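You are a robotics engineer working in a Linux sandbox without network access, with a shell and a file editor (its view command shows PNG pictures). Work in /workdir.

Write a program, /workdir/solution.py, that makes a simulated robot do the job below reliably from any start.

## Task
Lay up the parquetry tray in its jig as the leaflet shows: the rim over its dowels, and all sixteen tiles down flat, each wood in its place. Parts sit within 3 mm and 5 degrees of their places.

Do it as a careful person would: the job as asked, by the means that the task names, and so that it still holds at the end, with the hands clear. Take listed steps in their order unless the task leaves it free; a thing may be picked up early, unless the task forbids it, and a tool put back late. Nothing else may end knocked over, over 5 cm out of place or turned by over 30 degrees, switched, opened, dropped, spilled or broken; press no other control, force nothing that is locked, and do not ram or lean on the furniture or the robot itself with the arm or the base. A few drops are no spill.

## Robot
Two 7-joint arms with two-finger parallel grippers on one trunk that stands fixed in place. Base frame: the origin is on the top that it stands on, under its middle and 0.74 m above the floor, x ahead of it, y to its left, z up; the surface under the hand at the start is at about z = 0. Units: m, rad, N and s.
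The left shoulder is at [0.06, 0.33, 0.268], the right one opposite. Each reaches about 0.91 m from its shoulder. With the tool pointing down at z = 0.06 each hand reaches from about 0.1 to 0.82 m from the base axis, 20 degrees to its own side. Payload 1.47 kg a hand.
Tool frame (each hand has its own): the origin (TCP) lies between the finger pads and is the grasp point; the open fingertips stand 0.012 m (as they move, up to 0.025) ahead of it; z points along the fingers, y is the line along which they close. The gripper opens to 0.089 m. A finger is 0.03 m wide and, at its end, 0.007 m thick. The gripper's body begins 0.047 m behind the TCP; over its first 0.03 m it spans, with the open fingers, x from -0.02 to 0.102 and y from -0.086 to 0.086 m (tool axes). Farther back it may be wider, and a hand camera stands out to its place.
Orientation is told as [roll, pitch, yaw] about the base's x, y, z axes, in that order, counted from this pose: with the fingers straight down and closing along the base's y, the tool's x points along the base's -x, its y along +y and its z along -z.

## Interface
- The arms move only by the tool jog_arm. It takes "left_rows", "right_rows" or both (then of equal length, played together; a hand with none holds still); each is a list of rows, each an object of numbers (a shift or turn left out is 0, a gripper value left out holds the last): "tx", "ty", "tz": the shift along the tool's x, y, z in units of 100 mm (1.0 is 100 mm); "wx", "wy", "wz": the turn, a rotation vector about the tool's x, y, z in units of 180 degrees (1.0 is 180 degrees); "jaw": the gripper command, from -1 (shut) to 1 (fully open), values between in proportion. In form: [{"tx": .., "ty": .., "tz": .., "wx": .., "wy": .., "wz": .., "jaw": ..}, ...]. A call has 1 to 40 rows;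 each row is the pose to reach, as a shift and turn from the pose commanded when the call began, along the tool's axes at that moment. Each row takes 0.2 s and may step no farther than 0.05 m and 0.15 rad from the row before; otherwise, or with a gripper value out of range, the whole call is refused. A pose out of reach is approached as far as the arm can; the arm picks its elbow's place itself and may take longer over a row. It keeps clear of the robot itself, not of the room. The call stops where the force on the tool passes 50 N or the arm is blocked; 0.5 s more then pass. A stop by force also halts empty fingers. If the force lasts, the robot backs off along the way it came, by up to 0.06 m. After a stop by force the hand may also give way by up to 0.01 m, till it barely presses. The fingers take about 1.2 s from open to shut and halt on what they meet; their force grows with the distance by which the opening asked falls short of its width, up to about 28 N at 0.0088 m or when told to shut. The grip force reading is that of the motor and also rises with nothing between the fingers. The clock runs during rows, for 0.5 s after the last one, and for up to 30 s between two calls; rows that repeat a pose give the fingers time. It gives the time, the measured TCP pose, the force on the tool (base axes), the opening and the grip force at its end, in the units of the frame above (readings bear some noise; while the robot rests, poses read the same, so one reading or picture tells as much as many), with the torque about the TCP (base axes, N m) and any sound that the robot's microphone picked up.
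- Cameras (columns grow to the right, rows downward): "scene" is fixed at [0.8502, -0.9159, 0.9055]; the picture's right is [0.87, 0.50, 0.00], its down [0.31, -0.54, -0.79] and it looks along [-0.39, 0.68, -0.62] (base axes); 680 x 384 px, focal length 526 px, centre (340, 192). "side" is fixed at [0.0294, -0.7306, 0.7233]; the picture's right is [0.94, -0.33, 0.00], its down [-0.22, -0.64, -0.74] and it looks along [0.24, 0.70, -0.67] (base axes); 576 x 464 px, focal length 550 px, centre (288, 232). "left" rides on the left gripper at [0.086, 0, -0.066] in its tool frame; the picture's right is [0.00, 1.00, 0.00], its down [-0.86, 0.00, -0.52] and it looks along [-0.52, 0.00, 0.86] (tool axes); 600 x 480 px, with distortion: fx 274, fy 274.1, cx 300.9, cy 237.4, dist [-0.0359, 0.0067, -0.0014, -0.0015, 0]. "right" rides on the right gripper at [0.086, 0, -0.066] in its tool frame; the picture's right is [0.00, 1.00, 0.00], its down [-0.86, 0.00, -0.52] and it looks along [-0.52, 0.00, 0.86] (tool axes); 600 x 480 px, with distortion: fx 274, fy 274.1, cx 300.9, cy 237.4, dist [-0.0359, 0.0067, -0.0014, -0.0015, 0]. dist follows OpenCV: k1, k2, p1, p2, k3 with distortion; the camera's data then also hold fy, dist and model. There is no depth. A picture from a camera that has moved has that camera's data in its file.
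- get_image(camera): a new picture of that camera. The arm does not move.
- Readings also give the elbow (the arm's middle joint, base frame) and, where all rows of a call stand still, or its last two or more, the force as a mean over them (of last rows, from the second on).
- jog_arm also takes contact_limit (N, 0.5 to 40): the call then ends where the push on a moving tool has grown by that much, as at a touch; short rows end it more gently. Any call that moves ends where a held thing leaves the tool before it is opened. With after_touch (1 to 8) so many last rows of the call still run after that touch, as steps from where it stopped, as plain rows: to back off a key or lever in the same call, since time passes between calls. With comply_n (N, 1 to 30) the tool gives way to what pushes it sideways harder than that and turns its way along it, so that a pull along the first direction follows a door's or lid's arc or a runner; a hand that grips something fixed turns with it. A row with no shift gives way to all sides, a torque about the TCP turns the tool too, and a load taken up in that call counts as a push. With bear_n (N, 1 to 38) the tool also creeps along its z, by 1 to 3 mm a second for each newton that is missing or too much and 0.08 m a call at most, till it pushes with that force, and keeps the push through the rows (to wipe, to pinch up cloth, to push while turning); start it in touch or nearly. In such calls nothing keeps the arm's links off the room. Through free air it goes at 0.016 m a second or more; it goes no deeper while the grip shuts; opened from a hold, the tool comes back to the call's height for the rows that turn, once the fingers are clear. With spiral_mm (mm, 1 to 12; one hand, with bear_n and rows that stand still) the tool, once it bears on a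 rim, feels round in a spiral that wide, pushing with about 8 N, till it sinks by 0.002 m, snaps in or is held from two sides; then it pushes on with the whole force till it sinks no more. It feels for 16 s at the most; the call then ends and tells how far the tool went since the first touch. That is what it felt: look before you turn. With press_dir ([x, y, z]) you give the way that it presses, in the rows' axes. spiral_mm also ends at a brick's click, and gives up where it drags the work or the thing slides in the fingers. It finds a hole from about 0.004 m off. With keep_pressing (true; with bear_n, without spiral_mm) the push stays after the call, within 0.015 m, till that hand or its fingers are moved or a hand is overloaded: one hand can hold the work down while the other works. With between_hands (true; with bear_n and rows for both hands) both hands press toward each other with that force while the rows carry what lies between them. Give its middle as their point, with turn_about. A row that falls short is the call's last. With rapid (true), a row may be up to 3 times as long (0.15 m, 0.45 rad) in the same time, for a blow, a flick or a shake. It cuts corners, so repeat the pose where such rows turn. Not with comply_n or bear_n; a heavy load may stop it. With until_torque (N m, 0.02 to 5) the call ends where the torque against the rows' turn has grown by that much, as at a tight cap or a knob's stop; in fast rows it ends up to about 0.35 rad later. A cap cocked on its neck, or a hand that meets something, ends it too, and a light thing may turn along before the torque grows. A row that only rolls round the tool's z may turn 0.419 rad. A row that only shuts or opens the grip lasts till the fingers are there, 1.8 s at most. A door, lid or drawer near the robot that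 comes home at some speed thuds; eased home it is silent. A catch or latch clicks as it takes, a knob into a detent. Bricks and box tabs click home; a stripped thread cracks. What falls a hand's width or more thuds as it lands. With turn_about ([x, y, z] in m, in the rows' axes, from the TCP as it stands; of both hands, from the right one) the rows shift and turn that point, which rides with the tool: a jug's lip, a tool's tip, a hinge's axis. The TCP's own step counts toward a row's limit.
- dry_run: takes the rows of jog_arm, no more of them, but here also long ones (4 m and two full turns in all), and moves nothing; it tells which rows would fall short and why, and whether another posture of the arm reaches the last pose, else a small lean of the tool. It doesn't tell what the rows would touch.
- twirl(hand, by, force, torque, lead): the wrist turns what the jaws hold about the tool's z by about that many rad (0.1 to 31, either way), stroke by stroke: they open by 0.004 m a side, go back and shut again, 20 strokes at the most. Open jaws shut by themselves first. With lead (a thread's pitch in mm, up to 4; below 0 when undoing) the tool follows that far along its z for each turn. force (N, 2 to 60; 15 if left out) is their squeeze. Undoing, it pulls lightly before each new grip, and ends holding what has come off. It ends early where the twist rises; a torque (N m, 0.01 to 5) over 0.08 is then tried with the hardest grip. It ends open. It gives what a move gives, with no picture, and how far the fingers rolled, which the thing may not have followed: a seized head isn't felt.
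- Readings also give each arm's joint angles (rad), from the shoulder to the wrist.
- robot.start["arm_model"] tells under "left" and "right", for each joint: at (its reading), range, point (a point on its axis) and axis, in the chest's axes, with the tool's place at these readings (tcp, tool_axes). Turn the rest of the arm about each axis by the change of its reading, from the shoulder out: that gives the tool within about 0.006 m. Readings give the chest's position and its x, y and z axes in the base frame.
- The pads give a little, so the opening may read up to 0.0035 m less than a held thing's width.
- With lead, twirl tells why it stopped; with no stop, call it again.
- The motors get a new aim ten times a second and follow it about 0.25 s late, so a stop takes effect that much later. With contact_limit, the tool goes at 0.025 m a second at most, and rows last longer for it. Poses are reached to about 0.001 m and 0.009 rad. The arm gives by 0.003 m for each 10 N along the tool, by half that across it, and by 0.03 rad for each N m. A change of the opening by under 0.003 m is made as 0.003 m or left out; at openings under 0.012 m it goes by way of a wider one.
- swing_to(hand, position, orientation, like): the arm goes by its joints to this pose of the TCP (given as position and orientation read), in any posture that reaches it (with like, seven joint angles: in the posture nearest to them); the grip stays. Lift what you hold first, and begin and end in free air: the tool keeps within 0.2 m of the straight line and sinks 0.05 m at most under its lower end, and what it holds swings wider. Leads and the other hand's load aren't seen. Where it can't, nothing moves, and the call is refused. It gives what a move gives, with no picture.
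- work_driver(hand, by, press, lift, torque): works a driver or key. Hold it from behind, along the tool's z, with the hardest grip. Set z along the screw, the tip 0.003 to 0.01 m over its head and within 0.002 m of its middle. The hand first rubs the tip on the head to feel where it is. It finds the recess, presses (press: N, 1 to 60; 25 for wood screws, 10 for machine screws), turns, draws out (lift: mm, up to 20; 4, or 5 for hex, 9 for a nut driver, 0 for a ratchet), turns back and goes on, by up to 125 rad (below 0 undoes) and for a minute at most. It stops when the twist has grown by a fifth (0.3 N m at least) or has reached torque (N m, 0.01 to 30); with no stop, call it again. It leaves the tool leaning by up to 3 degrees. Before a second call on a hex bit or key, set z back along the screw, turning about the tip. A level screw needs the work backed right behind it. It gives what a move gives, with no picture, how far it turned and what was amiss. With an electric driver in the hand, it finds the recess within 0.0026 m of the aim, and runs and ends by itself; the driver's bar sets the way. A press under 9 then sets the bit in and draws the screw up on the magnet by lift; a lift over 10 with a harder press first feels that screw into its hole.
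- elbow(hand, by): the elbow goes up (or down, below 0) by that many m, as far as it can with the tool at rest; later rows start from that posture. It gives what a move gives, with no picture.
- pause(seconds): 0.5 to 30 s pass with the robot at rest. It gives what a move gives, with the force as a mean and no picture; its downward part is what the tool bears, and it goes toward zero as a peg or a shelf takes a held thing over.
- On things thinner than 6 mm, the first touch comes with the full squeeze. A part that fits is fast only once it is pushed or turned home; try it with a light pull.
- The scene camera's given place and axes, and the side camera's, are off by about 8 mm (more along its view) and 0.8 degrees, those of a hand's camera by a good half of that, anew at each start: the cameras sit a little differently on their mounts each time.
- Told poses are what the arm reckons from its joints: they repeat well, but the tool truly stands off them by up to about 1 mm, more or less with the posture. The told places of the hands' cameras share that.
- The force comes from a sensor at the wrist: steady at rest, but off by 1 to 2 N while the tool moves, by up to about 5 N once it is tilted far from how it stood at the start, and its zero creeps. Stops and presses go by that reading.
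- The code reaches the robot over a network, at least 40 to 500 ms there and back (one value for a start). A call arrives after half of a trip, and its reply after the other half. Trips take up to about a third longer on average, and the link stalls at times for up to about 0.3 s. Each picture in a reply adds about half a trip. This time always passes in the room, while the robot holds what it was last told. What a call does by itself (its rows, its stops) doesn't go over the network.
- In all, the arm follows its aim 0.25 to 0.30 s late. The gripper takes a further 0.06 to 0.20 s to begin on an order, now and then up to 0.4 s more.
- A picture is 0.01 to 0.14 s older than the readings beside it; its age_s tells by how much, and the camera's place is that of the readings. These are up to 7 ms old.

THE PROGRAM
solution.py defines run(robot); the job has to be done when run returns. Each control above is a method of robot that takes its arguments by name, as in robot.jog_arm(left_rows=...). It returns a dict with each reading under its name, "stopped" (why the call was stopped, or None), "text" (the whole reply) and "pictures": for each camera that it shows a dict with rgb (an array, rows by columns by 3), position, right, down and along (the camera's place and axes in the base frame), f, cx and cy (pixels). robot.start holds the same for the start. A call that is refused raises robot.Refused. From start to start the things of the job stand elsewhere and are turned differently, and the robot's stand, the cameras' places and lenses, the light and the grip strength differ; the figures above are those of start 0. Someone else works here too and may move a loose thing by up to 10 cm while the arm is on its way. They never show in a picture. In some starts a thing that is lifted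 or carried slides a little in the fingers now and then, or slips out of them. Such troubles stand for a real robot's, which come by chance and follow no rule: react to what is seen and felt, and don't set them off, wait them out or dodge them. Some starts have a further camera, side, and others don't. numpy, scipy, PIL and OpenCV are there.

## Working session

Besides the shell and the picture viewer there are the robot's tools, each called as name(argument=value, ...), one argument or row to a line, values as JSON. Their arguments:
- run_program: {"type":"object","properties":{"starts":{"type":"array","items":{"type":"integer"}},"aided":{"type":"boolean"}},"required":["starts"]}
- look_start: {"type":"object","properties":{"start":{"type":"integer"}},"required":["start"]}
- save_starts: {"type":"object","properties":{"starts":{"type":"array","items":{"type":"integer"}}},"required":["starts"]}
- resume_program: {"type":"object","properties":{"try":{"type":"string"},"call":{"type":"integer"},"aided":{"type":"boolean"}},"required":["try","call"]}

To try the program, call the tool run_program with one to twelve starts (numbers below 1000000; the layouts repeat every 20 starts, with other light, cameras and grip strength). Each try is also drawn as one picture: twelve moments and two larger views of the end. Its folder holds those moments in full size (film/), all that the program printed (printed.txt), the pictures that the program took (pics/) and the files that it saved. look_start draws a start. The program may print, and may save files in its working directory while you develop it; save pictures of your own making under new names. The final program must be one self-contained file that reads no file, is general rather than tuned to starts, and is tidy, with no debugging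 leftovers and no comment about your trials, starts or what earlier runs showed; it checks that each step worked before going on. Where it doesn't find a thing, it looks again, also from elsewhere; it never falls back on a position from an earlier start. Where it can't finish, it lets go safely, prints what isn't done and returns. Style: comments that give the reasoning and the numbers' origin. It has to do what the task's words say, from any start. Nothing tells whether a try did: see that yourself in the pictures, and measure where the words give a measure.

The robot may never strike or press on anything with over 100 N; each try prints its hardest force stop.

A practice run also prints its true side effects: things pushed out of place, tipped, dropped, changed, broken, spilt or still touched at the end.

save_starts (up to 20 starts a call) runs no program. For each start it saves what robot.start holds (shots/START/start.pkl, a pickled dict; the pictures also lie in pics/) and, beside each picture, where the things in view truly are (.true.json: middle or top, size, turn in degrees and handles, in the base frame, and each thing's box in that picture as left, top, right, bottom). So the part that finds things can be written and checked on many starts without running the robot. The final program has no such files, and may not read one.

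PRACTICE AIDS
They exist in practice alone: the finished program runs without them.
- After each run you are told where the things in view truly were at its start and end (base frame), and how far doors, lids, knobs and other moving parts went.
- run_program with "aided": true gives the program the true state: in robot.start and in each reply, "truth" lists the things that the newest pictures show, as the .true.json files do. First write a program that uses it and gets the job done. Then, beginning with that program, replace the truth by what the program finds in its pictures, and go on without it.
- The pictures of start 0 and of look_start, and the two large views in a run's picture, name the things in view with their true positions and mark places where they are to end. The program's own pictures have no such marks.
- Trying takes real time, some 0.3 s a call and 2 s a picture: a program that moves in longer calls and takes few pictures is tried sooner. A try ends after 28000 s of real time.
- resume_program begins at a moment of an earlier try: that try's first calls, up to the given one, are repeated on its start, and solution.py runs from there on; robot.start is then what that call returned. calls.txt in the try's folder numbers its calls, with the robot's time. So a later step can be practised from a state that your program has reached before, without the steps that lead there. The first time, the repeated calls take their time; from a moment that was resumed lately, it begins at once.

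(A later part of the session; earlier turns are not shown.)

save_starts(
  starts=[100,101,102,103,104,105,106,107,108,109,110,111,112,113,114,115,116,117,118,119],
)

```text
shots/100: start.pkl, pics/000_scene.true.json, pics/000_right.true.json, pics/000_left.true.json, pics/000_side.true.json
shots/101: start.pkl, pics/000_scene.true.json, pics/000_right.true.json, pics/000_left.true.json, pics/000_side.true.json
shots/102: start.pkl, pics/000_scene.true.json, pics/000_right.true.json, pics/000_left.true.json, pics/000_side.true.json
shots/103: start.pkl, pics/000_scene.true.json, pics/000_right.true.json, pics/000_left.true.json, pics/000_side.true.json
shots/104: start.pkl, pics/000_scene.true.json, pics/000_right.true.json, pics/000_left.true.json, pics/000_side.true.json
shots/105: start.pkl, pics/000_scene.true.json, pics/000_right.true.json, pics/000_left.true.json, pics/000_side.true.json
shots/106: start.pkl, pics/000_scene.true.json, pics/000_right.true.json, pics/000_left.true.json, pics/000_side.true.json
shots/107: start.pkl, pics/000_scene.true.json, pics/000_right.true.json, pics/000_left.true.json, pics/000_side.true.json
shots/108: start.pkl, pics/000_scene.true.json, pics/000_right.true.json, pics/000_left.true.json, pics/000_side.true.json
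shots/109: start.pkl, pics/000_scene.true.json, pics/000_right.true.json, pics/000_left.true.json, pics/000_side.true.json
shots/110: start.pkl, pics/000_scene.true.json, pics/000_right.true.json, pics/000_left.true.json, pics/000_side.true.json
shots/111: start.pkl, pics/000_scene.true.json, pics/000_right.true.json, pics/000_left.true.json, pics/000_side.true.json
shots/112: start.pkl, pics/000_scene.true.json, pics/000_right.true.json, pics/000_left.true.json, pics/000_side.true.json
shots/113: start.pkl, pics/000_scene.true.json, pics/000_right.true.json, pics/000_left.true.json, pics/000_side.true.json
shots/114: start.pkl, pics/000_scene.true.json, pics/000_right.true.json, pics/000_left.true.json, pics/000_side.true.json
shots/115: start.pkl, pics/000_scene.true.json, pics/000_right.true.json, pics/000_left.true.json, pics/000_side.true.json
shots/116: start.pkl, pics/000_scene.true.json, pics/000_right.true.json, pics/000_left.true.json, pics/000_side.true.json
shots/117: start.pkl, pics/000_scene.true.json, pics/000_right.true.json, pics/000_left.true.json, pics/000_side.true.json
shots/118: start.pkl, pics/000_scene.true.json, pics/000_right.true.json, pics/000_left.true.json, pics/000_side.true.json
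shots/119: start.pkl, pics/000_scene.true.json, pics/000_right.true.json, pics/000_left.true.json, pics/000_side.true.json
```

```bash
cd /workdir && ls && wc -l src/*.py && cat build.sh && cat src/a_geom.py src/b_kit.py
```

```text
__pycache__
body.py
build.sh
col.py
col2.py
colours.pkl
dims.py
e1.py
e2.py
e3.py
e4.py
e5.py
e6.py
e7.py
ed.py
explib.py
kin.py
lg.sh
log.txt
maps.py
mkres.py
mont.py
off.py
pics
r2.py
rec.py
runs
shots
sm.py
snap.pkl
solution.py
sp.py
src
src_v1
src_v2
src_v3
start0
t1.py
t10.py
t11.py
t12.py
t13.py
t14.py
t15.py
t16.py
t17.py
t18.py
t19.py
t2.py
t3.py
t4.py
t5.py
t6.py
t7.py
t8.py
t9.py
tab.py
tl.sh
tv.py
vis0.py
vis1.py
   236 src/a_geom.py
   141 src/b_kit.py
   437 src/c_vision.py
   264 src/d_arm.py
   338 src/e_scene.py
   520 src/f_job.py
    36 src/x_drag.py
    21 src/x_drop.py
    38 src/x_exp.py
    20 src/x_prof.py
    14 src/x_state.py
    60 src/z_dev.py
  2125 total
#!/bin/bash
cd /workdir; cat src/a_geom.py src/b_kit.py src/c_vision.py src/d_arm.py src/e_scene.py src/f_job.py $@ src/z_dev.py > solution.py; python3 -m py_compile solution.py && wc -l solution.py
"""Lay up the parquetry tray: two rails and two ends over the dowels, then sixteen tiles.

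Units are metres, radians and newtons; a pose is a 4 x 4 matrix in the base frame.
"""
import collections
import functools
import itertools

import cv2
import numpy as np
from scipy.spatial.transform import Rotation

# ------------------------------------------------------------------------------ geometry

MM = 0.001
DEG = np.pi / 180
SIN60 = np.sqrt(3) / 2
UP = np.array([0.0, 0.0, 1.0])


def frame(position=(0, 0, 0), axes=np.eye(3)):
    pose = np.eye(4)
    pose[:3, :3], pose[:3, 3] = axes, position
    return pose


def flat(x=0.0, y=0.0, z=0.0, yaw=0.0):
    c, s = np.cos(yaw), np.sin(yaw)
    return frame((x, y, z), [[c, -s, 0], [s, c, 0], [0, 0, 1]])


def nudge(twist):
    """The pose for a shift and a rotation vector."""
    return frame(twist[:3], cv2.Rodrigues(np.array(twist[3:], float))[0])


def twist_of(pose):
    return np.r_[pose[:3, 3], Rotation.from_matrix(pose[:3, :3]).as_rotvec()]


def inverse(pose):
    return frame(-pose[:3, :3].T @ pose[:3, 3], pose[:3, :3].T)


def apply(pose, points):
    return np.asarray(points) @ pose[:3, :3].T + pose[:3, 3]


def shifted(pose, x=0.0, y=0.0, z=0.0):
    return frame(pose[:3, 3] + (x, y, z), pose[:3, :3])


def yaw_of(pose):
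    return np.arctan2(pose[1, 0], pose[0, 0])


def wrap(angle, period=2 * np.pi):
    return (angle + period / 2) % period - period / 2


def unit(vectors):
    return vectors / np.maximum(np.linalg.norm(vectors, axis=-1, keepdims=True), 1e-12)


def apart(a, b):
    """The level distance between two poses."""
    return np.linalg.norm(a[:2, 3] - b[:2, 3])


def unlike(a, b):
    """How far two poses differ: the larger of the shift and of the turn on a 40 mm arm."""
    twist = twist_of(inverse(a) @ b)
    return max(np.linalg.norm(twist[:3]), 0.04 * np.linalg.norm(twist[3:]))


def cheapest(options, extra=lambda *option: 0):
    """Of options (cost, ...), the one whose cost plus `extra` is least; None if none is finite.
    The extra cost is slow to work out, so it is asked only of those that may still win."""
    best, least = None, np.inf
    for cost, *option in sorted(options, key=lambda option: option[0]):
        if cost >= least:
            break
        cost += extra(*option)
        if cost < least:
            best, least = (cost, *option), cost
    return best


def box(x0, x1, y0, y1):
    return [(x0, y0), (x1, y0), (x1, y1), (x0, y1)]


def circle(centre, radius, count=16):
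    angles = np.arange(count) * 2 * np.pi / count
    return np.add(centre, radius * np.c_[np.cos(angles), np.sin(angles)])


class Prism:
    """A convex outline drawn out from z0 to z1, with its edges rounded."""

    def __init__(self, outline, z0, z1, rounding=0.5 * MM, joint=None, foot=True):
        """`joint` numbers a side that lies against another prism and so shows no edge.
        Without `foot`, the lower edges are hidden or too faint to be used."""
        self.outline, self.top, self.rounding = np.array(outline, float), z1, rounding
        count = len(self.outline)
        along = unit(np.roll(self.outline, -1, 0) - self.outline)
        out = np.c_[along[:, 1], -along[:, 0], np.zeros(count)]
        out *= np.sign(cv2.contourArea(self.outline.astype(np.float32), True))
        self.normals = np.vstack([out, UP, -UP])
        self.offsets = np.r_[(out[:, :2] * self.outline).sum(1), z1, -z0]
        before = np.roll(out, 1, 0)
        core = np.c_[self.outline, np.zeros(count)]
        core -= rounding * (out + before) / (1 + (out * before).sum(1, keepdims=True))
        high, low = core + (z1 - rounding) * UP, core + (z0 + rounding) * UP
        edges = []
        for i in range(count):
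            j = (i + 1) % count
            if i != joint:
                edges.append((high[i], high[j], out[i], UP, count < 16))
                if foot:
                    edges.append((low[i], low[j], out[i], -UP, False))
                if j != joint and (foot or count == 16):
                    edges.append((low[j], high[j], out[i], out[j], False))
        self.start, self.end, self.face_a, self.face_b, self.crease = map(np.array, zip(*edges))

    def distance(self, points):
        """How far points lie outside (a lower bound; below zero inside)."""
        return (points @ self.normals.T - self.offsets).max(-1)

    def hides(self, eye, points, grow):
        """Whether the lines of sight pass through the prism, grown sideways. Its top is
        taken as 2 mm lower, so that it hides no edge that lies level with it."""
        offsets = self.offsets + np.r_[np.full(len(self.outline), grow), -2 * MM, 0]
        rate = (points - eye) @ self.normals.T
        reach = (offsets - self.normals @ eye) / np.where(rate == 0, 1e-12, rate)
        enter = np.where(rate < 0, reach, 0).max(1)
        return enter < np.minimum(np.where(rate >= 0, reach, 1).min(1), 1)

    def edge_points(self, eye, spacing):
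        """Points, tangents and weights along the edges that show from the eye, `spacing`
        rad apart. A rounded crease shows less sharply than an outline, and counts half."""
        sight = unit(eye - self.start)
        a, b = (sight * self.face_a).sum(1), (sight * self.face_b).sum(1)
        outline = (a > 0) != (b > 0)
        counts = np.linalg.norm(sight - unit(eye - self.end), axis=1) / spacing
        # Long edges get ten points at most, so that a part's short ends count as well.
        counts = np.clip(counts.astype(int), len(self.outline) == 16, 10)
        counts *= outline | (self.crease & (np.minimum(a, b) > 0.1))
        index = np.repeat(np.arange(len(counts)), counts)
        share = np.concatenate([(np.arange(n) + 0.75) / (n + 0.5) for n in counts])
        span = (self.end - self.start)[index]
        points = self.start[index] + span * share[:, None]
        middle = unit(self.face_a + self.face_b)[index]
        grazed = unit(np.cross(span, points - eye))
        grazed *= np.sign((grazed * middle).sum(1, keepdims=True))
        points += self.rounding * np.where(outline[index, None], grazed, middle)
        return points, unit(span), np.where(outline[index], 1.0, 0.5)


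class Part:
    """A rigid thing at a pose: prisms, and the mouths of holes as (x, y, z)."""

    def __init__(self, kind, pose, wood=None):
        self.kind, self.pose, self.wood = kind, pose, wood
        self.prisms, self.holes = SHAPES[kind], HOLES.get(kind, ())
        self.outlines = [prism.outline for prism in self.prisms]
        self.corners, ends = (np.vstack([getattr(prism, name) for prism in self.prisms])
                              for name in ('start', 'end'))
        self.edges = np.stack([self.corners + share * (ends - self.corners)
                               for share in np.linspace(0.1, 0.9, 4)], 1)
        self.skin = np.vstack([self.corners, *self.edges])
        self.score = 0.0        # how well its outline matched when it was last seen,
        self.range = np.inf     # and from how far that was

    @property
    def tilt(self):
        return np.arccos(min(self.pose[2, 2], 1))

    @property
    def astray(self):
        """Whether it lies any other way than flat on the table."""
        return self.pose[2, 3] > 3 * MM or self.tilt > 4 * DEG

    @property
    def on_its_side(self):
        return self.kind == 'rail' and abs(self.pose[2, 1]) > 0.7

    def body(self, shares=(0.3, 0.7)):
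        """Points halfway up inside it, at these shares of the way from its middle outward."""
        points = []
        for prism in self.prisms:
            middle = prism.outline.mean(0)
            points += [np.r_[middle + share * (corner - middle), prism.top / 2]
                       for share in shares for corner in prism.outline]
        return np.array(points)

    def distance(self, points):
        points = apply(inverse(self.pose), points)
        return min(prism.distance(points).min() for prism in self.prisms)

    def hides(self, eye, points, grow=1 * MM):
        back = inverse(self.pose)
        eye, points = apply(back, eye), apply(back, points)
        return np.any([prism.hides(eye, points, grow) for prism in self.prisms], axis=0)

    def edge_points(self, eye, spacing):
        eye, found = apply(inverse(self.pose), eye), []
        for prism in self.prisms:
            points, tangents, weights = prism.edge_points(eye, spacing)
            for other in self.prisms:
                if other is not prism and len(points):
                    weights = weights * ~other.hides(eye, points, 1 * MM)
            found.append((points, tangents, weights))
        ring = np.c_[circle((0, 0), 1), np.zeros(16)]
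        for hole in self.holes:
            if unit(eye - hole)[2] > 0.3:
                found.append((hole + HOLE_RADIUS * ring, np.cross(UP, ring), np.ones(16)))
        points, tangents, weights = map(np.concatenate, zip(*found))
        shown = weights > 0
        return (apply(self.pose, points[shown]), tangents[shown] @ self.pose[:3, :3].T,
                weights[shown])


def clearance(points, parts):
    return min((part.distance(points) for part in parts), default=np.inf)


def overlap(a, b):
    """Whether two parts, seen from above, share more than 3 square centimetres."""
    return apart(a.pose, b.pose) < 0.25 and any(
        cv2.intersectConvexConvex(*(
            cv2.convexHull(apply(part.pose, prism.start)[:, :2].astype(np.float32) / MM)
            for part, prism in ((a, one), (b, other))))[0] > 300
        for one in a.prisms for other in b.prisms)


# ------------------------------------------------------------------------------- the kit
# Sizes are those of the parts as the hand cameras measure them. The tray is a hexagon on a
# triangular lattice of 50 mm, whose rows lie 43.3 mm apart; the tiles are 0.3 mm smaller.

PITCH = 50 * MM
ROW = PITCH * SIN60
TILE_SIDE = 49.7 * MM
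TILE_WIDTH = TILE_SIDE * SIN60
TILE_HEIGHT = 14 * MM
RIM_WIDTH, RIM_HEIGHT = 18 * MM, 26 * MM
MITRE = RIM_WIDTH / np.sqrt(3)
BOARD_TOP, FLOOR, DOWEL_TOP = 9 * MM, 19 * MM, 44 * MM
HOLE_RADIUS = 4.4 * MM
RAIL_HALF, LEG = 85.25 * MM, 120.8 * MM

# The jig's x points away from the robot and its y along the tray. A rail's x runs along it
# and its y to the inner side. An end's origin is its outer corner, its x points outward.
RAIL_AT, END_AT = 95.85 * MM, 146.2 * MM
DOWELS = [(i * x, j * y) for x, y in ((RAIL_AT, 50 * MM), (47.8 * MM, 108.15 * MM))
          for i in (1, -1) for j in (1, -1)]


def leg_point(side, along, inward):
    return along * np.array([-0.5, side * SIN60]) + inward * np.array([-SIN60, -side * 0.5])


HANDLE = [(-20 * MM, -37 * MM), (21 * MM, -31 * MM), (21 * MM, 31 * MM), (-20 * MM, 37 * MM)]
SHAPES = {
    'jig': [Prism(box(-0.125, 0.125, -0.17, 0.17), 0, BOARD_TOP),
            Prism(MM * np.array([(0, -147.4), (106.2, -86.1), (106.2, 86.1), (0, 147.4),
                                 (-106.2, 86.1), (-106.2, -86.1)]), BOARD_TOP, FLOOR, foot=False)]
           + [Prism(circle(at, 4 * MM), FLOOR, DOWEL_TOP, 1 * MM, foot=False) for at in DOWELS],
    'tile': [Prism(TILE_SIDE * np.array([(SIN60, 0), (0, 0.5), (-SIN60, 0), (0, -0.5)]),
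                   0, TILE_HEIGHT, 1 * MM)],
    'rail': [Prism([(-RAIL_HALF, -RIM_WIDTH / 2), (RAIL_HALF, -RIM_WIDTH / 2),
                    (RAIL_HALF - MITRE, RIM_WIDTH / 2), (MITRE - RAIL_HALF, RIM_WIDTH / 2)],
                   0, RIM_HEIGHT)],
    'end': [Prism([leg_point(side, 0, 0), leg_point(side, LEG, 0),
                   leg_point(side, LEG - MITRE, RIM_WIDTH), leg_point(side, MITRE, RIM_WIDTH)],
                  0, RIM_HEIGHT, joint=3) for side in (1, -1)],
}
HOLES = {'rail': [np.array([side * 50 * MM, 0, RIM_HEIGHT]) for side in (1, -1)],
         'end': [np.r_[leg_point(side, LEG / 2, RIM_WIDTH / 2), RIM_HEIGHT] for side in (1, -1)]}

# The leaflet stands like a tent: 425 mm wide, its face leaning back by 30 degrees to a ridge
# 270 mm high. The prism lies on its side, with its origin in the middle of the front foot.
LEAFLET_HALF = 0.213
SHAPES['leaflet'] = [Prism([(0, 0), (0.3, 0), (0.15, 0.27)], -LEAFLET_HALF, LEAFLET_HALF)]
ON_ITS_SIDE = nudge([0, 0, 0, 90 * DEG, 0, 0])
LEAFLET_STRIP = box(0, 0.025, -LEAFLET_HALF, LEAFLET_HALF)

WIDTH = {'tile': TILE_WIDTH, 'rail': RIM_WIDTH, 'end': RIM_WIDTH}
HEIGHT = {'tile': TILE_HEIGHT, 'rail': RIM_HEIGHT, 'end': RIM_HEIGHT}

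RIM_PLACES = [('rail', flat(RAIL_AT, 0, FLOOR, 90 * DEG)),
              ('rail', flat(-RAIL_AT, 0, FLOOR, -90 * DEG)),
              ('end', flat(0, END_AT, FLOOR, 90 * DEG)),
              ('end', flat(0, -END_AT, FLOOR, -90 * DEG))]

# How a tile keeps off a wall while it is lowered, and by how much:
OPEN = 'open', 3 * MM           # clear of the arm's errors
WIDE = 'open', 7 * MM           # farther, where a tip would else graze a third wall
GUIDE = 'guide', 3 * MM         # the rim, felt for first, since a tile stands opposite
CORNERED = 'finger', 17 * MM    # the rim, with a finger between; the tile is pushed home after
ENCLOSED = 'slot', 0.0          # there are tiles on both sides

# The pattern, as the leaflet's view from above has it, four tiles to each of its steps 4 to 7.
# Each line: the wood; the tile's middle, in pitches to the right and rows up; and the two walls
# that it is pressed home against, by the direction toward them (degrees on the leaflet, 0 to
# the right and 90 up). Pressing each tile home gathers all the play for the last ones.
PATTERN = [
    ('maple', -1.25, -1.5, {270: OPEN, 210: CORNERED}),
    ('maple', -1.75, -0.5, {270: OPEN, 210: WIDE}),
    ('walnut', -1.75, 0.5, {150: OPEN, 270: OPEN}),
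    ('walnut', -1.25, 1.5, {90: GUIDE, 150: CORNERED}),
    ('maple', -0.25, -1.5, {270: OPEN, 210: OPEN}),
    ('cherry', -1, 0, {150: OPEN, 210: WIDE}),
    ('walnut', -0.25, -0.5, {270: OPEN, 150: OPEN}),
    ('maple', -0.25, 0.5, {270: OPEN, 210: WIDE}),
    ('walnut', -0.25, 1.5, {90: GUIDE, 150: OPEN}),
    ('cherry', 0.5, 1, {210: OPEN, 150: WIDE}),
    ('cherry', 0.5, -1, {150: OPEN, 210: WIDE}),
    ('walnut', 1.25, -1.5, {330: GUIDE, 270: CORNERED}),
    ('maple', 1.25, 1.5, {30: GUIDE, 90: CORNERED}),
    ('cherry', 2, 0, {330: CORNERED, 30: CORNERED}),
    ('maple', 1.25, -0.5, {270: ENCLOSED, 30: ENCLOSED}),
    ('walnut', 1.25, 0.5, {}),
]
# All tiles of one wood lie alike: the direction of their long diagonal on the leaflet.
GRAIN = {'walnut': 30, 'cherry': 90, 'maple': 150}


def direction(degrees):
    """A direction on the leaflet in the jig's frame: the leaflet's right is the jig's -y."""
    return np.array([np.sin(degrees * DEG), -np.cos(degrees * DEG), 0])


class Place:
    """Where a part belongs, in the jig's frame, and by which way a tile gets there."""

    def __init__(self, kind, pose, wood='oak', walls=()):
        self.kind, self.wood, self.plan = kind, wood, walls
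        self.pose = self.entry = self.release = pose
        self.walls = np.reshape([direction(degrees) for degrees in walls], (-1, 3))
        self.enclosed = kind == 'tile' and all(walls[degrees] is ENCLOSED for degrees in walls)
        self.gaps = []      # (kind, width, the shift that closes it by one and keeps the other)
        for degrees, way in zip(walls, np.linalg.pinv(self.walls).T):
            how, gap = walls[degrees]
            self.gaps.append((how, gap, way))
            self.entry = shifted(self.entry, *(-gap * way))
            if how == 'finger':
                self.release = shifted(self.release, *(-gap * way))

    def from_afar(self, extra):
        """The same place, with the tile let go that much farther from its walls."""
        walls = {degrees: ('finger', gap + extra) for degrees, (_, gap) in self.plan.items()}
        return Place(self.kind, self.pose, self.wood, walls)

    def way_home(self, pose):
        """The shift that closes what gaps over 2 mm a tile has left, where its back is free.
        If it lies beyond one wall's place, the other wall will have given way as much."""
        gaps = self.walls @ (self.pose - pose)[:3, 3]
        gaps -= np.min(gaps, initial=0) * (self.release is not self.pose)
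        return sum((gap * way for gap, (how, _, way) in zip(gaps, self.gaps)
                    if gap > 2 * MM and how in ('open', 'finger')), np.zeros(3))

    def misfit(self, pose):
        """How far a part lies beside the place, and how far it is turned from it."""
        period = np.pi if self.kind == 'tile' else 2 * np.pi
        return apart(pose, self.pose), abs(wrap(yaw_of(pose) - yaw_of(self.pose), period))

    def __str__(self):
        x, y = self.pose[:2, 3] / MM
        return f'{self.wood} {self.kind} at ({x:.0f}, {y:.0f}) mm in the jig'


PLACES = [Place(kind, pose) for kind, pose in RIM_PLACES] + [
    Place('tile', flat(up * ROW, -right * PITCH, FLOOR, (GRAIN[wood] - 90) * DEG), wood, walls)
    for wood, right, up, walls in PATTERN]
```

```bash
cd /workdir && cat src/c_vision.py
```

```text
# -------------------------------------------------------------------------------- vision

# The hand camera as the task gives it, in the tool frame; calibration corrects it.
ALONG = unit(np.array([-0.5176, 0, 0.8556]))
MOUNT = frame((0.086, 0, -0.066), np.array([(0, 1, 0), np.cross(ALONG, (0, 1, 0)), ALONG]).T)
HAND_ROW = 415      # below this row of a picture the gripper's body and links begin
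EDGE_STEP = 4       # the least change of colour per pixel that counts as an edge
# A wood's colour in a picture over that of the table, in logarithms: its brightness, its red
# over green and its red over blue; and by how much light and shade alter each of the three.
# The rim and the tray's floor both count as oak.
WOODS = {'maple': (0.38, 0.215, 0.45), 'cherry': (-0.2, 0.63, 1.2), 'walnut': (-0.62, 0.44, 0.77),
         'oak': (0.1, 0.355, 0.82)}
WOOD_SPREAD = (0.2, 0.035, 0.07)


def tip_ahead(gap):
    """How far the fingertips stand ahead of the TCP: they swing on links as they open."""
    return MM * np.interp(gap / MM, (0, 22.4, 44.5, 58.1, 75, 88.7),
                          (24.2, 25.2, 23.6, 21.4, 17, 12))


def finger_prisms(gap):
    """What the fingers and their links hide, in the tool frame."""
    tip = tip_ahead(gap)
    return [Prism(box(-0.016, 0.016, side * gap / 2, side * (gap / 2 + thick)),
                  tip - far, tip - near + 2 * MM)
            for side in (1, -1)
            for thick, near, far in ((0.008, 0, 0.024), (0.016, 0.016, 0.05), (0.05, 0.04, 0.07))]


class View:
    """A picture of a hand camera, with the tool's pose at that moment."""

    def __init__(self, picture, arm):
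        self.arm, self.tool, self.fingers = arm, arm.pose, finger_prisms(arm.gap)
        self.image = cv2.GaussianBlur(picture['rgb'].astype(np.float32), (0, 0), 0.7)
        self.focal = np.array([picture['f'], picture.get('fy', picture['f'])])
        self.centre = np.array([picture['cx'], picture['cy']])
        self.distortion = picture.get('dist', np.zeros(5))

    @property
    def camera(self):
        return self.tool @ self.arm.mount

    def project(self, points):
        points = apply(inverse(self.camera), points)
        depth = np.maximum(points[..., 2], 1 * MM)
        x, y = np.clip(points[..., 0] / depth, -2, 2), np.clip(points[..., 1] / depth, -2, 2)
        k1, k2, p1, p2, k3 = self.distortion
        r = x * x + y * y
        scale = 1 + r * (k1 + r * (k2 + r * k3))
        return self.centre + self.focal * np.stack(
            [x * scale + 2 * p1 * x * y + p2 * (r + 2 * x * x),
             y * scale + 2 * p2 * x * y + p1 * (r + 2 * y * y)], -1)

    def sample(self, pixels):
        """The colours at an (n, m, 2) array of pixels."""
        return cv2.remap(self.image, pixels.astype(np.float32), None, cv2.INTER_LINEAR,
                         borderMode=cv2.BORDER_REPLICATE)

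    def shows(self, points, others=()):
        """Which points lie in the picture, hidden by neither the fingers nor other parts."""
        pixels = self.project(points)
        shown = ((pixels > 5) & (pixels < (self.image.shape[1] - 5, HAND_ROW))).all(1)
        in_tool = apply(inverse(self.tool), points)
        for finger in self.fingers:
            shown &= ~finger.hides(self.arm.mount[:3, 3], in_tool, 1.5 * MM)
        for other in others:
            shown &= ~other.hides(self.camera[:3, 3], points)
        return shown

    def edge_errors(self, part, others, window, play=0.0):
        """Compare the part's edges with the picture's, looking `window` pixels to each side.
        A crease counts as met within `play`: from close by, its chamfer shows as a band.

        Returns the edge points, the change of their errors per metre that they move, the
        errors in pixels, and their weights (zero where the picture has no edge)."""
        points, tangents, weights = part.edge_points(self.camera[:3, 3], 3.5 / self.focal[0])
        shown = self.shows(points, [other for other in others if other is not part])
        points, tangents, weights = points[shown], tangents[shown], weights[shown]
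        if not len(points):
            return points, points, weights, weights
        pixels = self.project(points)
        slopes = (self.project(points[:, None] + 1e-4 * np.eye(3)) - pixels[:, None]) / 1e-4
        along = unit((slopes * tangents[:, :, None]).sum(1))
        across = np.c_[-along[:, 1], along[:, 0]]
        offsets = np.arange(-window - 1, window + 1.1, 0.5)
        lines = pixels[:, None] + offsets[:, None] * across[:, None]
        colours = sum(self.sample(lines + k * along[:, None]) for k in (-1, 0, 1)) / 3
        steps = np.linalg.norm(colours[:, 2:] - colours[:, :-2], axis=2)
        before, step, after, offsets = steps[:, :-2], steps[:, 1:-1], steps[:, 2:], offsets[2:-2]
        # Of the peaks, a strong and near one is the likeliest; a parabola gives its middle.
        merit = np.sqrt(step) * np.exp(-0.5 * (offsets / window) ** 2)
        merit *= (step > before) & (step >= after) & (step > EDGE_STEP)
        best = np.arange(len(points)), merit.argmax(1)
        bend = np.minimum(before - 2 * step + after, -1e-6)[best]
        found = offsets[best[1]] + 0.25 * np.clip((before - after)[best] / bend, -1, 1)
        slopes = (slopes * across[:, None]).sum(2)
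        band = play * (weights < 1) * np.linalg.norm(slopes, axis=1)
        weights = weights * np.minimum(step[best] / 15, 1) * (merit[best] > 0)
        slopes[abs(found) < band] = 0
        return points, slopes, np.clip(found, -band, band) - found, weights

    def off_colour(self, colours, wood):
        """By how many spreads colours differ from a wood's."""
        logs = np.log((colours + 4) / (self.arm.table + 4))
        red, green, blue = np.moveaxis(logs, -1, 0)
        look = np.stack([logs.mean(-1), red - green, red - blue], -1)
        return np.linalg.norm((look - WOODS[wood]) / WOOD_SPREAD, axis=-1)

    def wood_of(self, tile, others):
        """The wood whose colour a tile's upper face has; None if it is hidden or like none."""
        spots = np.vstack([circle((0, 0), radius * MM) * (1.5, 1) for radius in (5, 10, 14)])
        spots = apply(tile.pose, np.c_[spots, np.full(len(spots), TILE_HEIGHT)])
        spots = spots[self.shows(spots, [other for other in others if other is not tile])]
        if len(spots) < 9:
            return None
        colour = np.median(self.sample(self.project(spots)[None])[0], 0)
        wood = min(WOODS, key=lambda wood: self.off_colour(colour, wood))
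        return wood if self.off_colour(colour, wood) < 7 else None


def twist_slopes(pose, points, slopes):
    """How edge errors change as the points shift and turn with the given frame."""
    slopes = slopes @ pose[:3, :3]
    return np.c_[slopes, np.cross(apply(inverse(pose), points), slopes)]


def robust_step(jacobian, errors, weights, value, spread, window):
    """One Gauss-Newton step that discounts stray edges and trusts zero within `spread`."""
    prior, step = np.asarray(spread, float) ** -2, np.zeros(len(value))
    for _ in range(6):
        trust = 2 * weights / (1 + ((errors + jacobian @ step) / (0.45 * window)) ** 2) ** 2
        step = -np.linalg.solve(jacobian.T @ (trust[:, None] * jacobian) + np.diag(prior),
                                jacobian.T @ (trust * errors) + prior * value)
    return step


def matched(errors, weights):
    """The share of the expected edge points that the picture bears out."""
    return np.sum((weights > 0) & (abs(errors) < 1.2)) / max(len(errors), 12)


FIXED = 1e-6
LYING = (0.01, 0.01, FIXED, FIXED, FIXED, 0.2)      # a part can only shift and turn on its base
FALLEN = (0.005, 0.005, 0.005, 0.2, 0.2, 0.2)


def fit(part, views, others, spread=LYING, windows=(7, 5, 4, 3, 2, 2), about=None, play=0.0):
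    """Move a part till its edges lie on those of the pictures; return how well they do.
    `spread` is how far it may shift and turn, in the frame `about` (else in its own)."""
    about = part.pose if about is None else about
    relative, twist = inverse(about) @ part.pose, np.zeros(6)
    for window in windows:
        points, slopes, errors, weights = map(np.concatenate, zip(
            *(view.edge_errors(part, others, window, play) for view in views)))
        twist += robust_step(twist_slopes(about @ nudge(twist), points, slopes), errors, weights,
                             twist, spread, window)
        part.pose = about @ nudge(twist) @ relative
    return matched(errors, weights)


def best_fit(part, starts, views, others, **options):
    """Fit a part from each of several starts, given in its own frame, and keep the best."""
    fits = []
    for part.pose in [part.pose @ start for start in starts]:
        fits.append((fit(part, views, others, **options), part.pose))
    quality, part.pose = max(fits, key=lambda result: result[0])
    return quality


def fit_in_tray(part, views, tray, rings=0):
    """A neighbour's edge lies within a few pixels of a laid part's own, and may catch the fit.
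    While the match is poor, the search goes on outward by so many rings of 5 mm."""
    home, windows = part.pose, (4, 3, 2, 2)
    starts = [flat()] + [flat(*spot) for spot in circle((0, 0), 2 * MM, 6)]
    best = best_fit(part, starts, views, tray, windows=windows), part.pose
    for ring in range(1, rings + 1):
        if best[0] < 0.8:
            starts = [flat(*spot, yaw=turn * DEG) for turn in (-8, 0, 8)
                      for spot in circle((0, 0), ring * 5 * MM, 6 * ring)]
            part.pose = home
            quality = best_fit(part, starts, views, tray, windows=(6,) + windows)
            if quality > best[0] + 0.1:
                best = quality, part.pose
    part.pose = best[1]
    return best[0]


def calibrate(arm, jig, views):
    """Find the camera's true mount, and the jig's pose, from views taken all round it.

    The spreads follow the task's figures: a camera sits up to about 10 mm and 0.8 degrees
    off its given place, and a told pose is off by a few tenths of a millimetre."""
    spread = np.r_[[5 * MM] * 2, 10 * MM, [15e-3] * 3, LYING,
                   ([0.3 * MM] * 3 + [1e-3] * 3) * len(views)]
    value, start, told = np.zeros(len(spread)), jig.pose, [view.tool for view in views]
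    for window in (14, 12, 10, 8, 5, 3, 2, 2):
        blocks = []
        for i, view in enumerate(views):
            points, slopes, errors, weights = view.edge_errors(jig, (), window)
            jacobian = np.zeros((len(points), len(value)))
            jacobian[:, :6] = -twist_slopes(view.camera, points, slopes)
            jacobian[:, 6:12] = twist_slopes(jig.pose, points, slopes)
            jacobian[:, 12 + 6 * i:18 + 6 * i] = -twist_slopes(view.tool, points, slopes)
            blocks.append((jacobian, errors, weights))
        jacobian, errors, weights = map(np.concatenate, zip(*blocks))
        value += robust_step(jacobian, errors, weights, value, spread, window)
        arm.mount, jig.pose = MOUNT @ nudge(value[:6]), start @ nudge(value[6:12])
        for view, pose, error in zip(views, told, value[12:].reshape(-1, 6)):
            view.tool = pose @ nudge(error)
    return matched(errors, weights)


# A plan of the table, as far as the arms reach: rows run along x, columns along y.
CELL = 2.5 * MM
CORNER = np.array([-0.15, -1.0])
GRID = np.stack(np.meshgrid(CORNER[0] + CELL * np.arange(380), CORNER[1] + CELL * np.arange(800),
                            [0.0], indexing='ij'), -1)[:, :, 0]


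def blueness(colours):
    return np.log((colours[..., 2] + 8) / (colours[..., 0] + 8))


def table_colour(views):
    """The table is blue, and fills most of what the survey sees within 0.35 m."""
    colours = []
    for view in views:
        points = GRID[::4, ::4].reshape(-1, 3)
        points = points[np.linalg.norm(points[:, :2] - view.camera[:2, 3], axis=1) < 0.35]
        colours.append(view.sample(view.project(points[view.shows(points)])[None])[0])
    colours = np.vstack(colours)
    return np.median(colours[blueness(colours) > np.median(blueness(colours))], 0)


def footprints(view, height):
    """The plan as one view has it: 1 where something of that height stands, -1 on bare
    table, 0 where it can't tell.

    A thing stands on a cell only if the cell's whole column is seen against something that
    isn't table. That takes the slanting view out of the things' outlines."""
    covered = blueness(view.image) < 0.5 * blueness(view.arm.table) - 0.04
    signs = np.where(covered, 1, -1).astype(np.float32)
    signs[HAND_ROW:] = 0
    for finger in view.fingers:
        pixels = view.project(apply(view.tool, np.vstack([finger.start, finger.end])))
        hull = cv2.convexHull(pixels.astype(np.int32))
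        cv2.fillConvexPoly(signs, hull, 0)
        cv2.polylines(signs, [hull], True, 0, 9)
    plan = np.zeros(GRID.shape[:2], np.float32)
    # Farther off than 55 degrees from straight down, things hide too much of each other.
    near = np.linalg.norm(GRID[..., :2] - view.camera[:2, 3], axis=-1) < 1.43 * view.camera[2, 3]
    rows, columns = np.flatnonzero(near.any(1)), np.flatnonzero(near.any(0))
    window = np.s_[rows[0]:rows[-1] + 1, columns[0]:columns[-1] + 1]
    plan[window] = near[window] * np.min([
        cv2.remap(signs, view.project(GRID[window] + z * UP).astype(np.float32), None,
                  cv2.INTER_LINEAR) for z in (1 * MM, height / 2, height - 1 * MM)], 0)
    return plan


def merged_plan(views, height):
    plans = [footprints(view, height) for view in views]
    return sum(plans) / np.maximum(sum(plan != 0 for plan in plans), 1)


def paint(outlines, pose, grow=0.0, shape=GRID.shape[:2], corner=CORNER):
    """A mask of the outlines at that pose, on cells counted from `corner`."""
    mask = np.zeros(shape, np.uint8)
    for outline in outlines:
        points = np.asarray(outline) @ pose[:2, :2].T + pose[:2, 3]
        cells = np.round(16 * (points - corner)[:, ::-1] / CELL).astype(np.int32)
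        cv2.fillConvexPoly(mask, cells, 1, shift=4)
    return cv2.distanceTransform(1 - mask, cv2.DIST_L2, 3) <= grow / CELL


def search(plan, outlines, yaws, least, ignored=()):
    """Poses, best first, where the outlines are covered and a band of table lies round them.
    A perfect match scores 1; half of the band covered, or of the outlines bare, scores 0.5."""
    half = int(max(np.linalg.norm(outline, axis=1).max() for outline in outlines) / CELL) + 5
    shape, corner = (2 * half + 1,) * 2, -half * CELL
    x, y, width, height = cv2.boundingRect((plan > 0).astype(np.uint8))
    if not width:
        return []
    x, y = max(x - 8, 0), max(y - 8, 0)
    plan = plan[y:y + height + 16, x:x + width + 16]
    best, best_yaw = np.full(plan.shape, -1.0), np.zeros(plan.shape)
    for yaw in yaws:
        turn = flat(yaw=yaw)
        inside = paint(outlines, turn, 0, shape, corner)
        band = paint(outlines, turn, 8 * MM, shape, corner) & ~inside
        band &= ~paint(ignored, turn, 4 * MM, shape, corner)
        kernel = (inside / inside.sum() - band / band.sum()).astype(np.float32) / 2
        score = cv2.filter2D(plan, -1, kernel, borderType=cv2.BORDER_CONSTANT)
        best_yaw[score > best], best = yaw, np.maximum(score, best)
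    found = []
    while best.max() > least:
        row, column = np.unravel_index(best.argmax(), best.shape)
        place = CORNER + CELL * np.array([row + y, column + x])
        found.append((best[row, column], flat(*place, yaw=best_yaw[row, column])))
        cv2.circle(best, (int(column), int(row)), int(0.035 / CELL), -1, -1)
    return found


def lookup(image, pixels):
    """An image's values at the nearest pixels; beyond its edge, those of the edge."""
    columns, rows = np.moveaxis(np.round(pixels).astype(int), -1, 0)
    return image[np.clip(rows, 0, image.shape[0] - 1), np.clip(columns, 0, image.shape[1] - 1)]


class StraySearch:
    """Finds a part that has fallen, however it came to lie. Random poses are set down on what
    is known to be there, and those that agree best with the pictures are improved."""

    RANDOM = np.random.default_rng(0)

    def __init__(self, lost, views, others):
        self.lost, self.views, self.others = lost, views, others
        self.middle = lost.body().mean(0)
        self.face_a, self.face_b = (np.vstack([getattr(prism, name) for prism in lost.prisms])
                                    for name in ('face_a', 'face_b'))
        # Things are drawn 3 mm smaller, so that a part lying against one isn't lifted onto it.
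        self.ground = np.zeros(GRID.shape[:2])
        for other in others:
            for prism in other.prisms if other.tilt < 4 * DEG else ():
                mask = cv2.erode(paint([prism.outline], other.pose).astype(np.uint8), None)
                self.ground = np.maximum(self.ground, mask * (other.pose[2, 3] + prism.top))
        self.wood, self.field = [], []
        for view in views:
            inside = np.zeros(view.image.shape[:2], bool)
            inside[1:HAND_ROW, 1:-1] = True
            wood = np.clip(2 - view.off_colour(view.image, lost.wood) / 3, 0, 1)
            self.wood.append(np.where(inside, wood, 0.3))
            # An edge as a complex number with twice its angle, so that both flanks add up.
            dx, dy = (cv2.Sobel(view.image, -1, *order) / 4 for order in ((1, 0), (0, 1)))
            field = ((dx + 1j * dy) ** 2).sum(2)
            field *= inside / (abs(field) + (2.5 * EDGE_STEP) ** 2)
            # The upper edges of what is known to be there are no evidence.
            known = np.zeros(field.shape, np.uint8)
            for other in others:
                for prism in other.prisms if other.kind != 'leaflet' else ():
                    top = np.c_[prism.outline, np.full(len(prism.outline), prism.top)]
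                    pixels = view.project(apply(other.pose, top))
                    cv2.polylines(known, [np.round(pixels).astype(np.int32)], True, 1, 6)
            self.field.append(field * (1 - known))

    def placed(self, points, poses):
        return points @ np.swapaxes(poses[:, :3, :3], 1, 2) + poses[:, None, :3, 3]

    def poses(self, spots, turns):
        """The poses with the part's middle over these spots, turned so and set down."""
        poses = np.tile(np.eye(4), (len(spots), 1, 1))
        poses[:, :3, :3] = turns.as_matrix()
        poses[:, :2, 3] = spots - turns.apply(self.middle)[:, :2]
        skin = self.placed(self.lost.skin, poses)
        under = lookup(self.ground, (skin[..., 1::-1] - CORNER[::-1]) / CELL)
        poses[:, 2, 3] = (under - skin[..., 2]).max(1)
        return poses

    def colour(self, poses):
        points = self.placed(self.lost.body(), poses)
        return np.mean([lookup(wood, view.project(points)).mean(1)
                        for view, wood in zip(self.views, self.wood)], 0)

    def scores(self, poses, blur):
        edges = self.lost.edges
        points, total, length = self.placed(edges.reshape(-1, 3), poses), 0, 1e-9
        for view, field in zip(self.views, self.field):
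            field = blur * (cv2.GaussianBlur(field.real, (0, 0), blur)
                            + 1j * cv2.GaussianBlur(field.imag, (0, 0), blur))
            eyes = ((view.camera[:3, 3] - poses[:, :3, 3])[:, None] @ poses[:, :3, :3])
            sight = eyes - edges[:, 0]
            shown = np.maximum((sight * self.face_a).sum(2), (sight * self.face_b).sum(2)) > 0
            pixels = view.project(points).reshape(len(poses), -1, 4, 2)
            span = (pixels[:, :, -1] - pixels[:, :, 0]) @ (1, 1j) + 1e-9
            weight = shown * np.sqrt(abs(span))
            agreement = -(lookup(field, pixels).mean(2) * (abs(span) / span) ** 2).real
            total, length = total + (weight * agreement).sum(1), length + weight.sum(1)
        return total / length + 0.4 * self.colour(poses)

    def guesses(self, centre, count):
        """Spots within 0.15 m of the centre, and turns. Half lie level. Tiles spin as they
        fall; the long parts mostly keep their heading, but a rail may roll onto any face."""
        random, kind = self.RANDOM, self.lost.kind
        spots = centre[:2, 3] + random.uniform(-0.15, 0.15, (count, 2))
        yaws = random.normal(yaw_of(self.lost.pose), np.pi if kind == 'tile' else 0.6, count)
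        rolls = random.integers(4 if kind == 'rail' else 1, size=count) * np.pi / 2
        tilts = random.choice((0, 0, 0, 0.15, 0.3, 0.7), (count, 1)) * (1, 1, 0)
        tilts *= random.normal(size=(count, 3)) * (1 if kind == 'tile' else 0.4)
        return spots, (Rotation.from_rotvec(tilts)
                       * Rotation.from_euler('ZX', np.c_[yaws, rolls]))

    def improved(self, poses, blur, shift, turn, tries=24):
        """Each pose, or the best of some random changes to it; and the scores."""
        count = len(poses)
        sizes = self.RANDOM.normal(size=(count, tries, 5)) * self.RANDOM.random((count, tries, 1))
        sizes[:, 0] = 0
        sizes, poses = sizes.reshape(-1, 5), np.repeat(poses, tries, 0)
        poses = self.poses(self.placed(self.middle[None], poses)[:, 0, :2] + shift * sizes[:, :2],
                           Rotation.from_rotvec(turn * sizes[:, 2:])
                           * Rotation.from_matrix(poses[:, :3, :3]))
        scores = self.scores(poses, blur).reshape(count, tries)
        return poses[np.arange(count) * tries + scores.argmax(1)], scores.max(1)

    def find(self, centre, likely=()):
        """The part as it lies now, or None. The `likely` poses are tried in any case."""
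        poses, turn = [], 0.3 if self.lost.kind == 'tile' else 0.12
        for _ in range(16):
            guesses = self.poses(*self.guesses(centre, 20000))
            guesses = guesses[np.argsort(-self.colour(guesses))[:5000]]
            poses.extend(guesses[np.argsort(-self.scores(guesses, 4))[:30]])
        poses = np.array(poses)
        for blur, keep in ((4, 400), (3, 300), (3, 200), (2, 150), (2, 150), (1.5, 150)):
            poses, scores = self.improved(poses, blur, 2 * MM * blur, turn * blur / 4)
            poses = poses[np.argsort(-scores)[:keep]]
        # The best few of each cluster are fitted to the edges.
        starts, found = [], []
        for pose in poses:
            if len(starts) < 15 and sum(apart(pose, start) < 15 * MM for start in starts) < 4:
                starts.append(pose)
        for start in starts + list(likely):
            part = Part(self.lost.kind, start, self.lost.wood)
            quality = fit(part, self.views, self.others, FALLEN, (4, 3, 2, 2))
            colour = self.colour(part.pose[None])[0]
            room = clearance(apply(part.pose, np.vstack([part.skin, part.body()])), self.others)
            log('  stray', part.pose[:3, 3] / MM, yaw_of(part.pose) / DEG, part.tilt / DEG, quality, colour, room / MM)
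            if quality > 0.55 and colour > 0.55 and room > -3.5 * MM:
                found.append((-quality - colour / 2, part))
        return self.righted(cheapest(found)[1]) if found else None

    def righted(self, part):
        """Tiles and rails look the same turned over end for end. Of the two poses, take that
        with the top upward, or for a rail on its side that with the heading that it had."""
        if (part.pose[:3, 0] @ self.lost.pose[:3, 0] if part.on_its_side else part.pose[2, 2]) < 0:
            part.pose = part.pose @ nudge([0, 0, HEIGHT[part.kind], 0, np.pi, 0])
        return part
```

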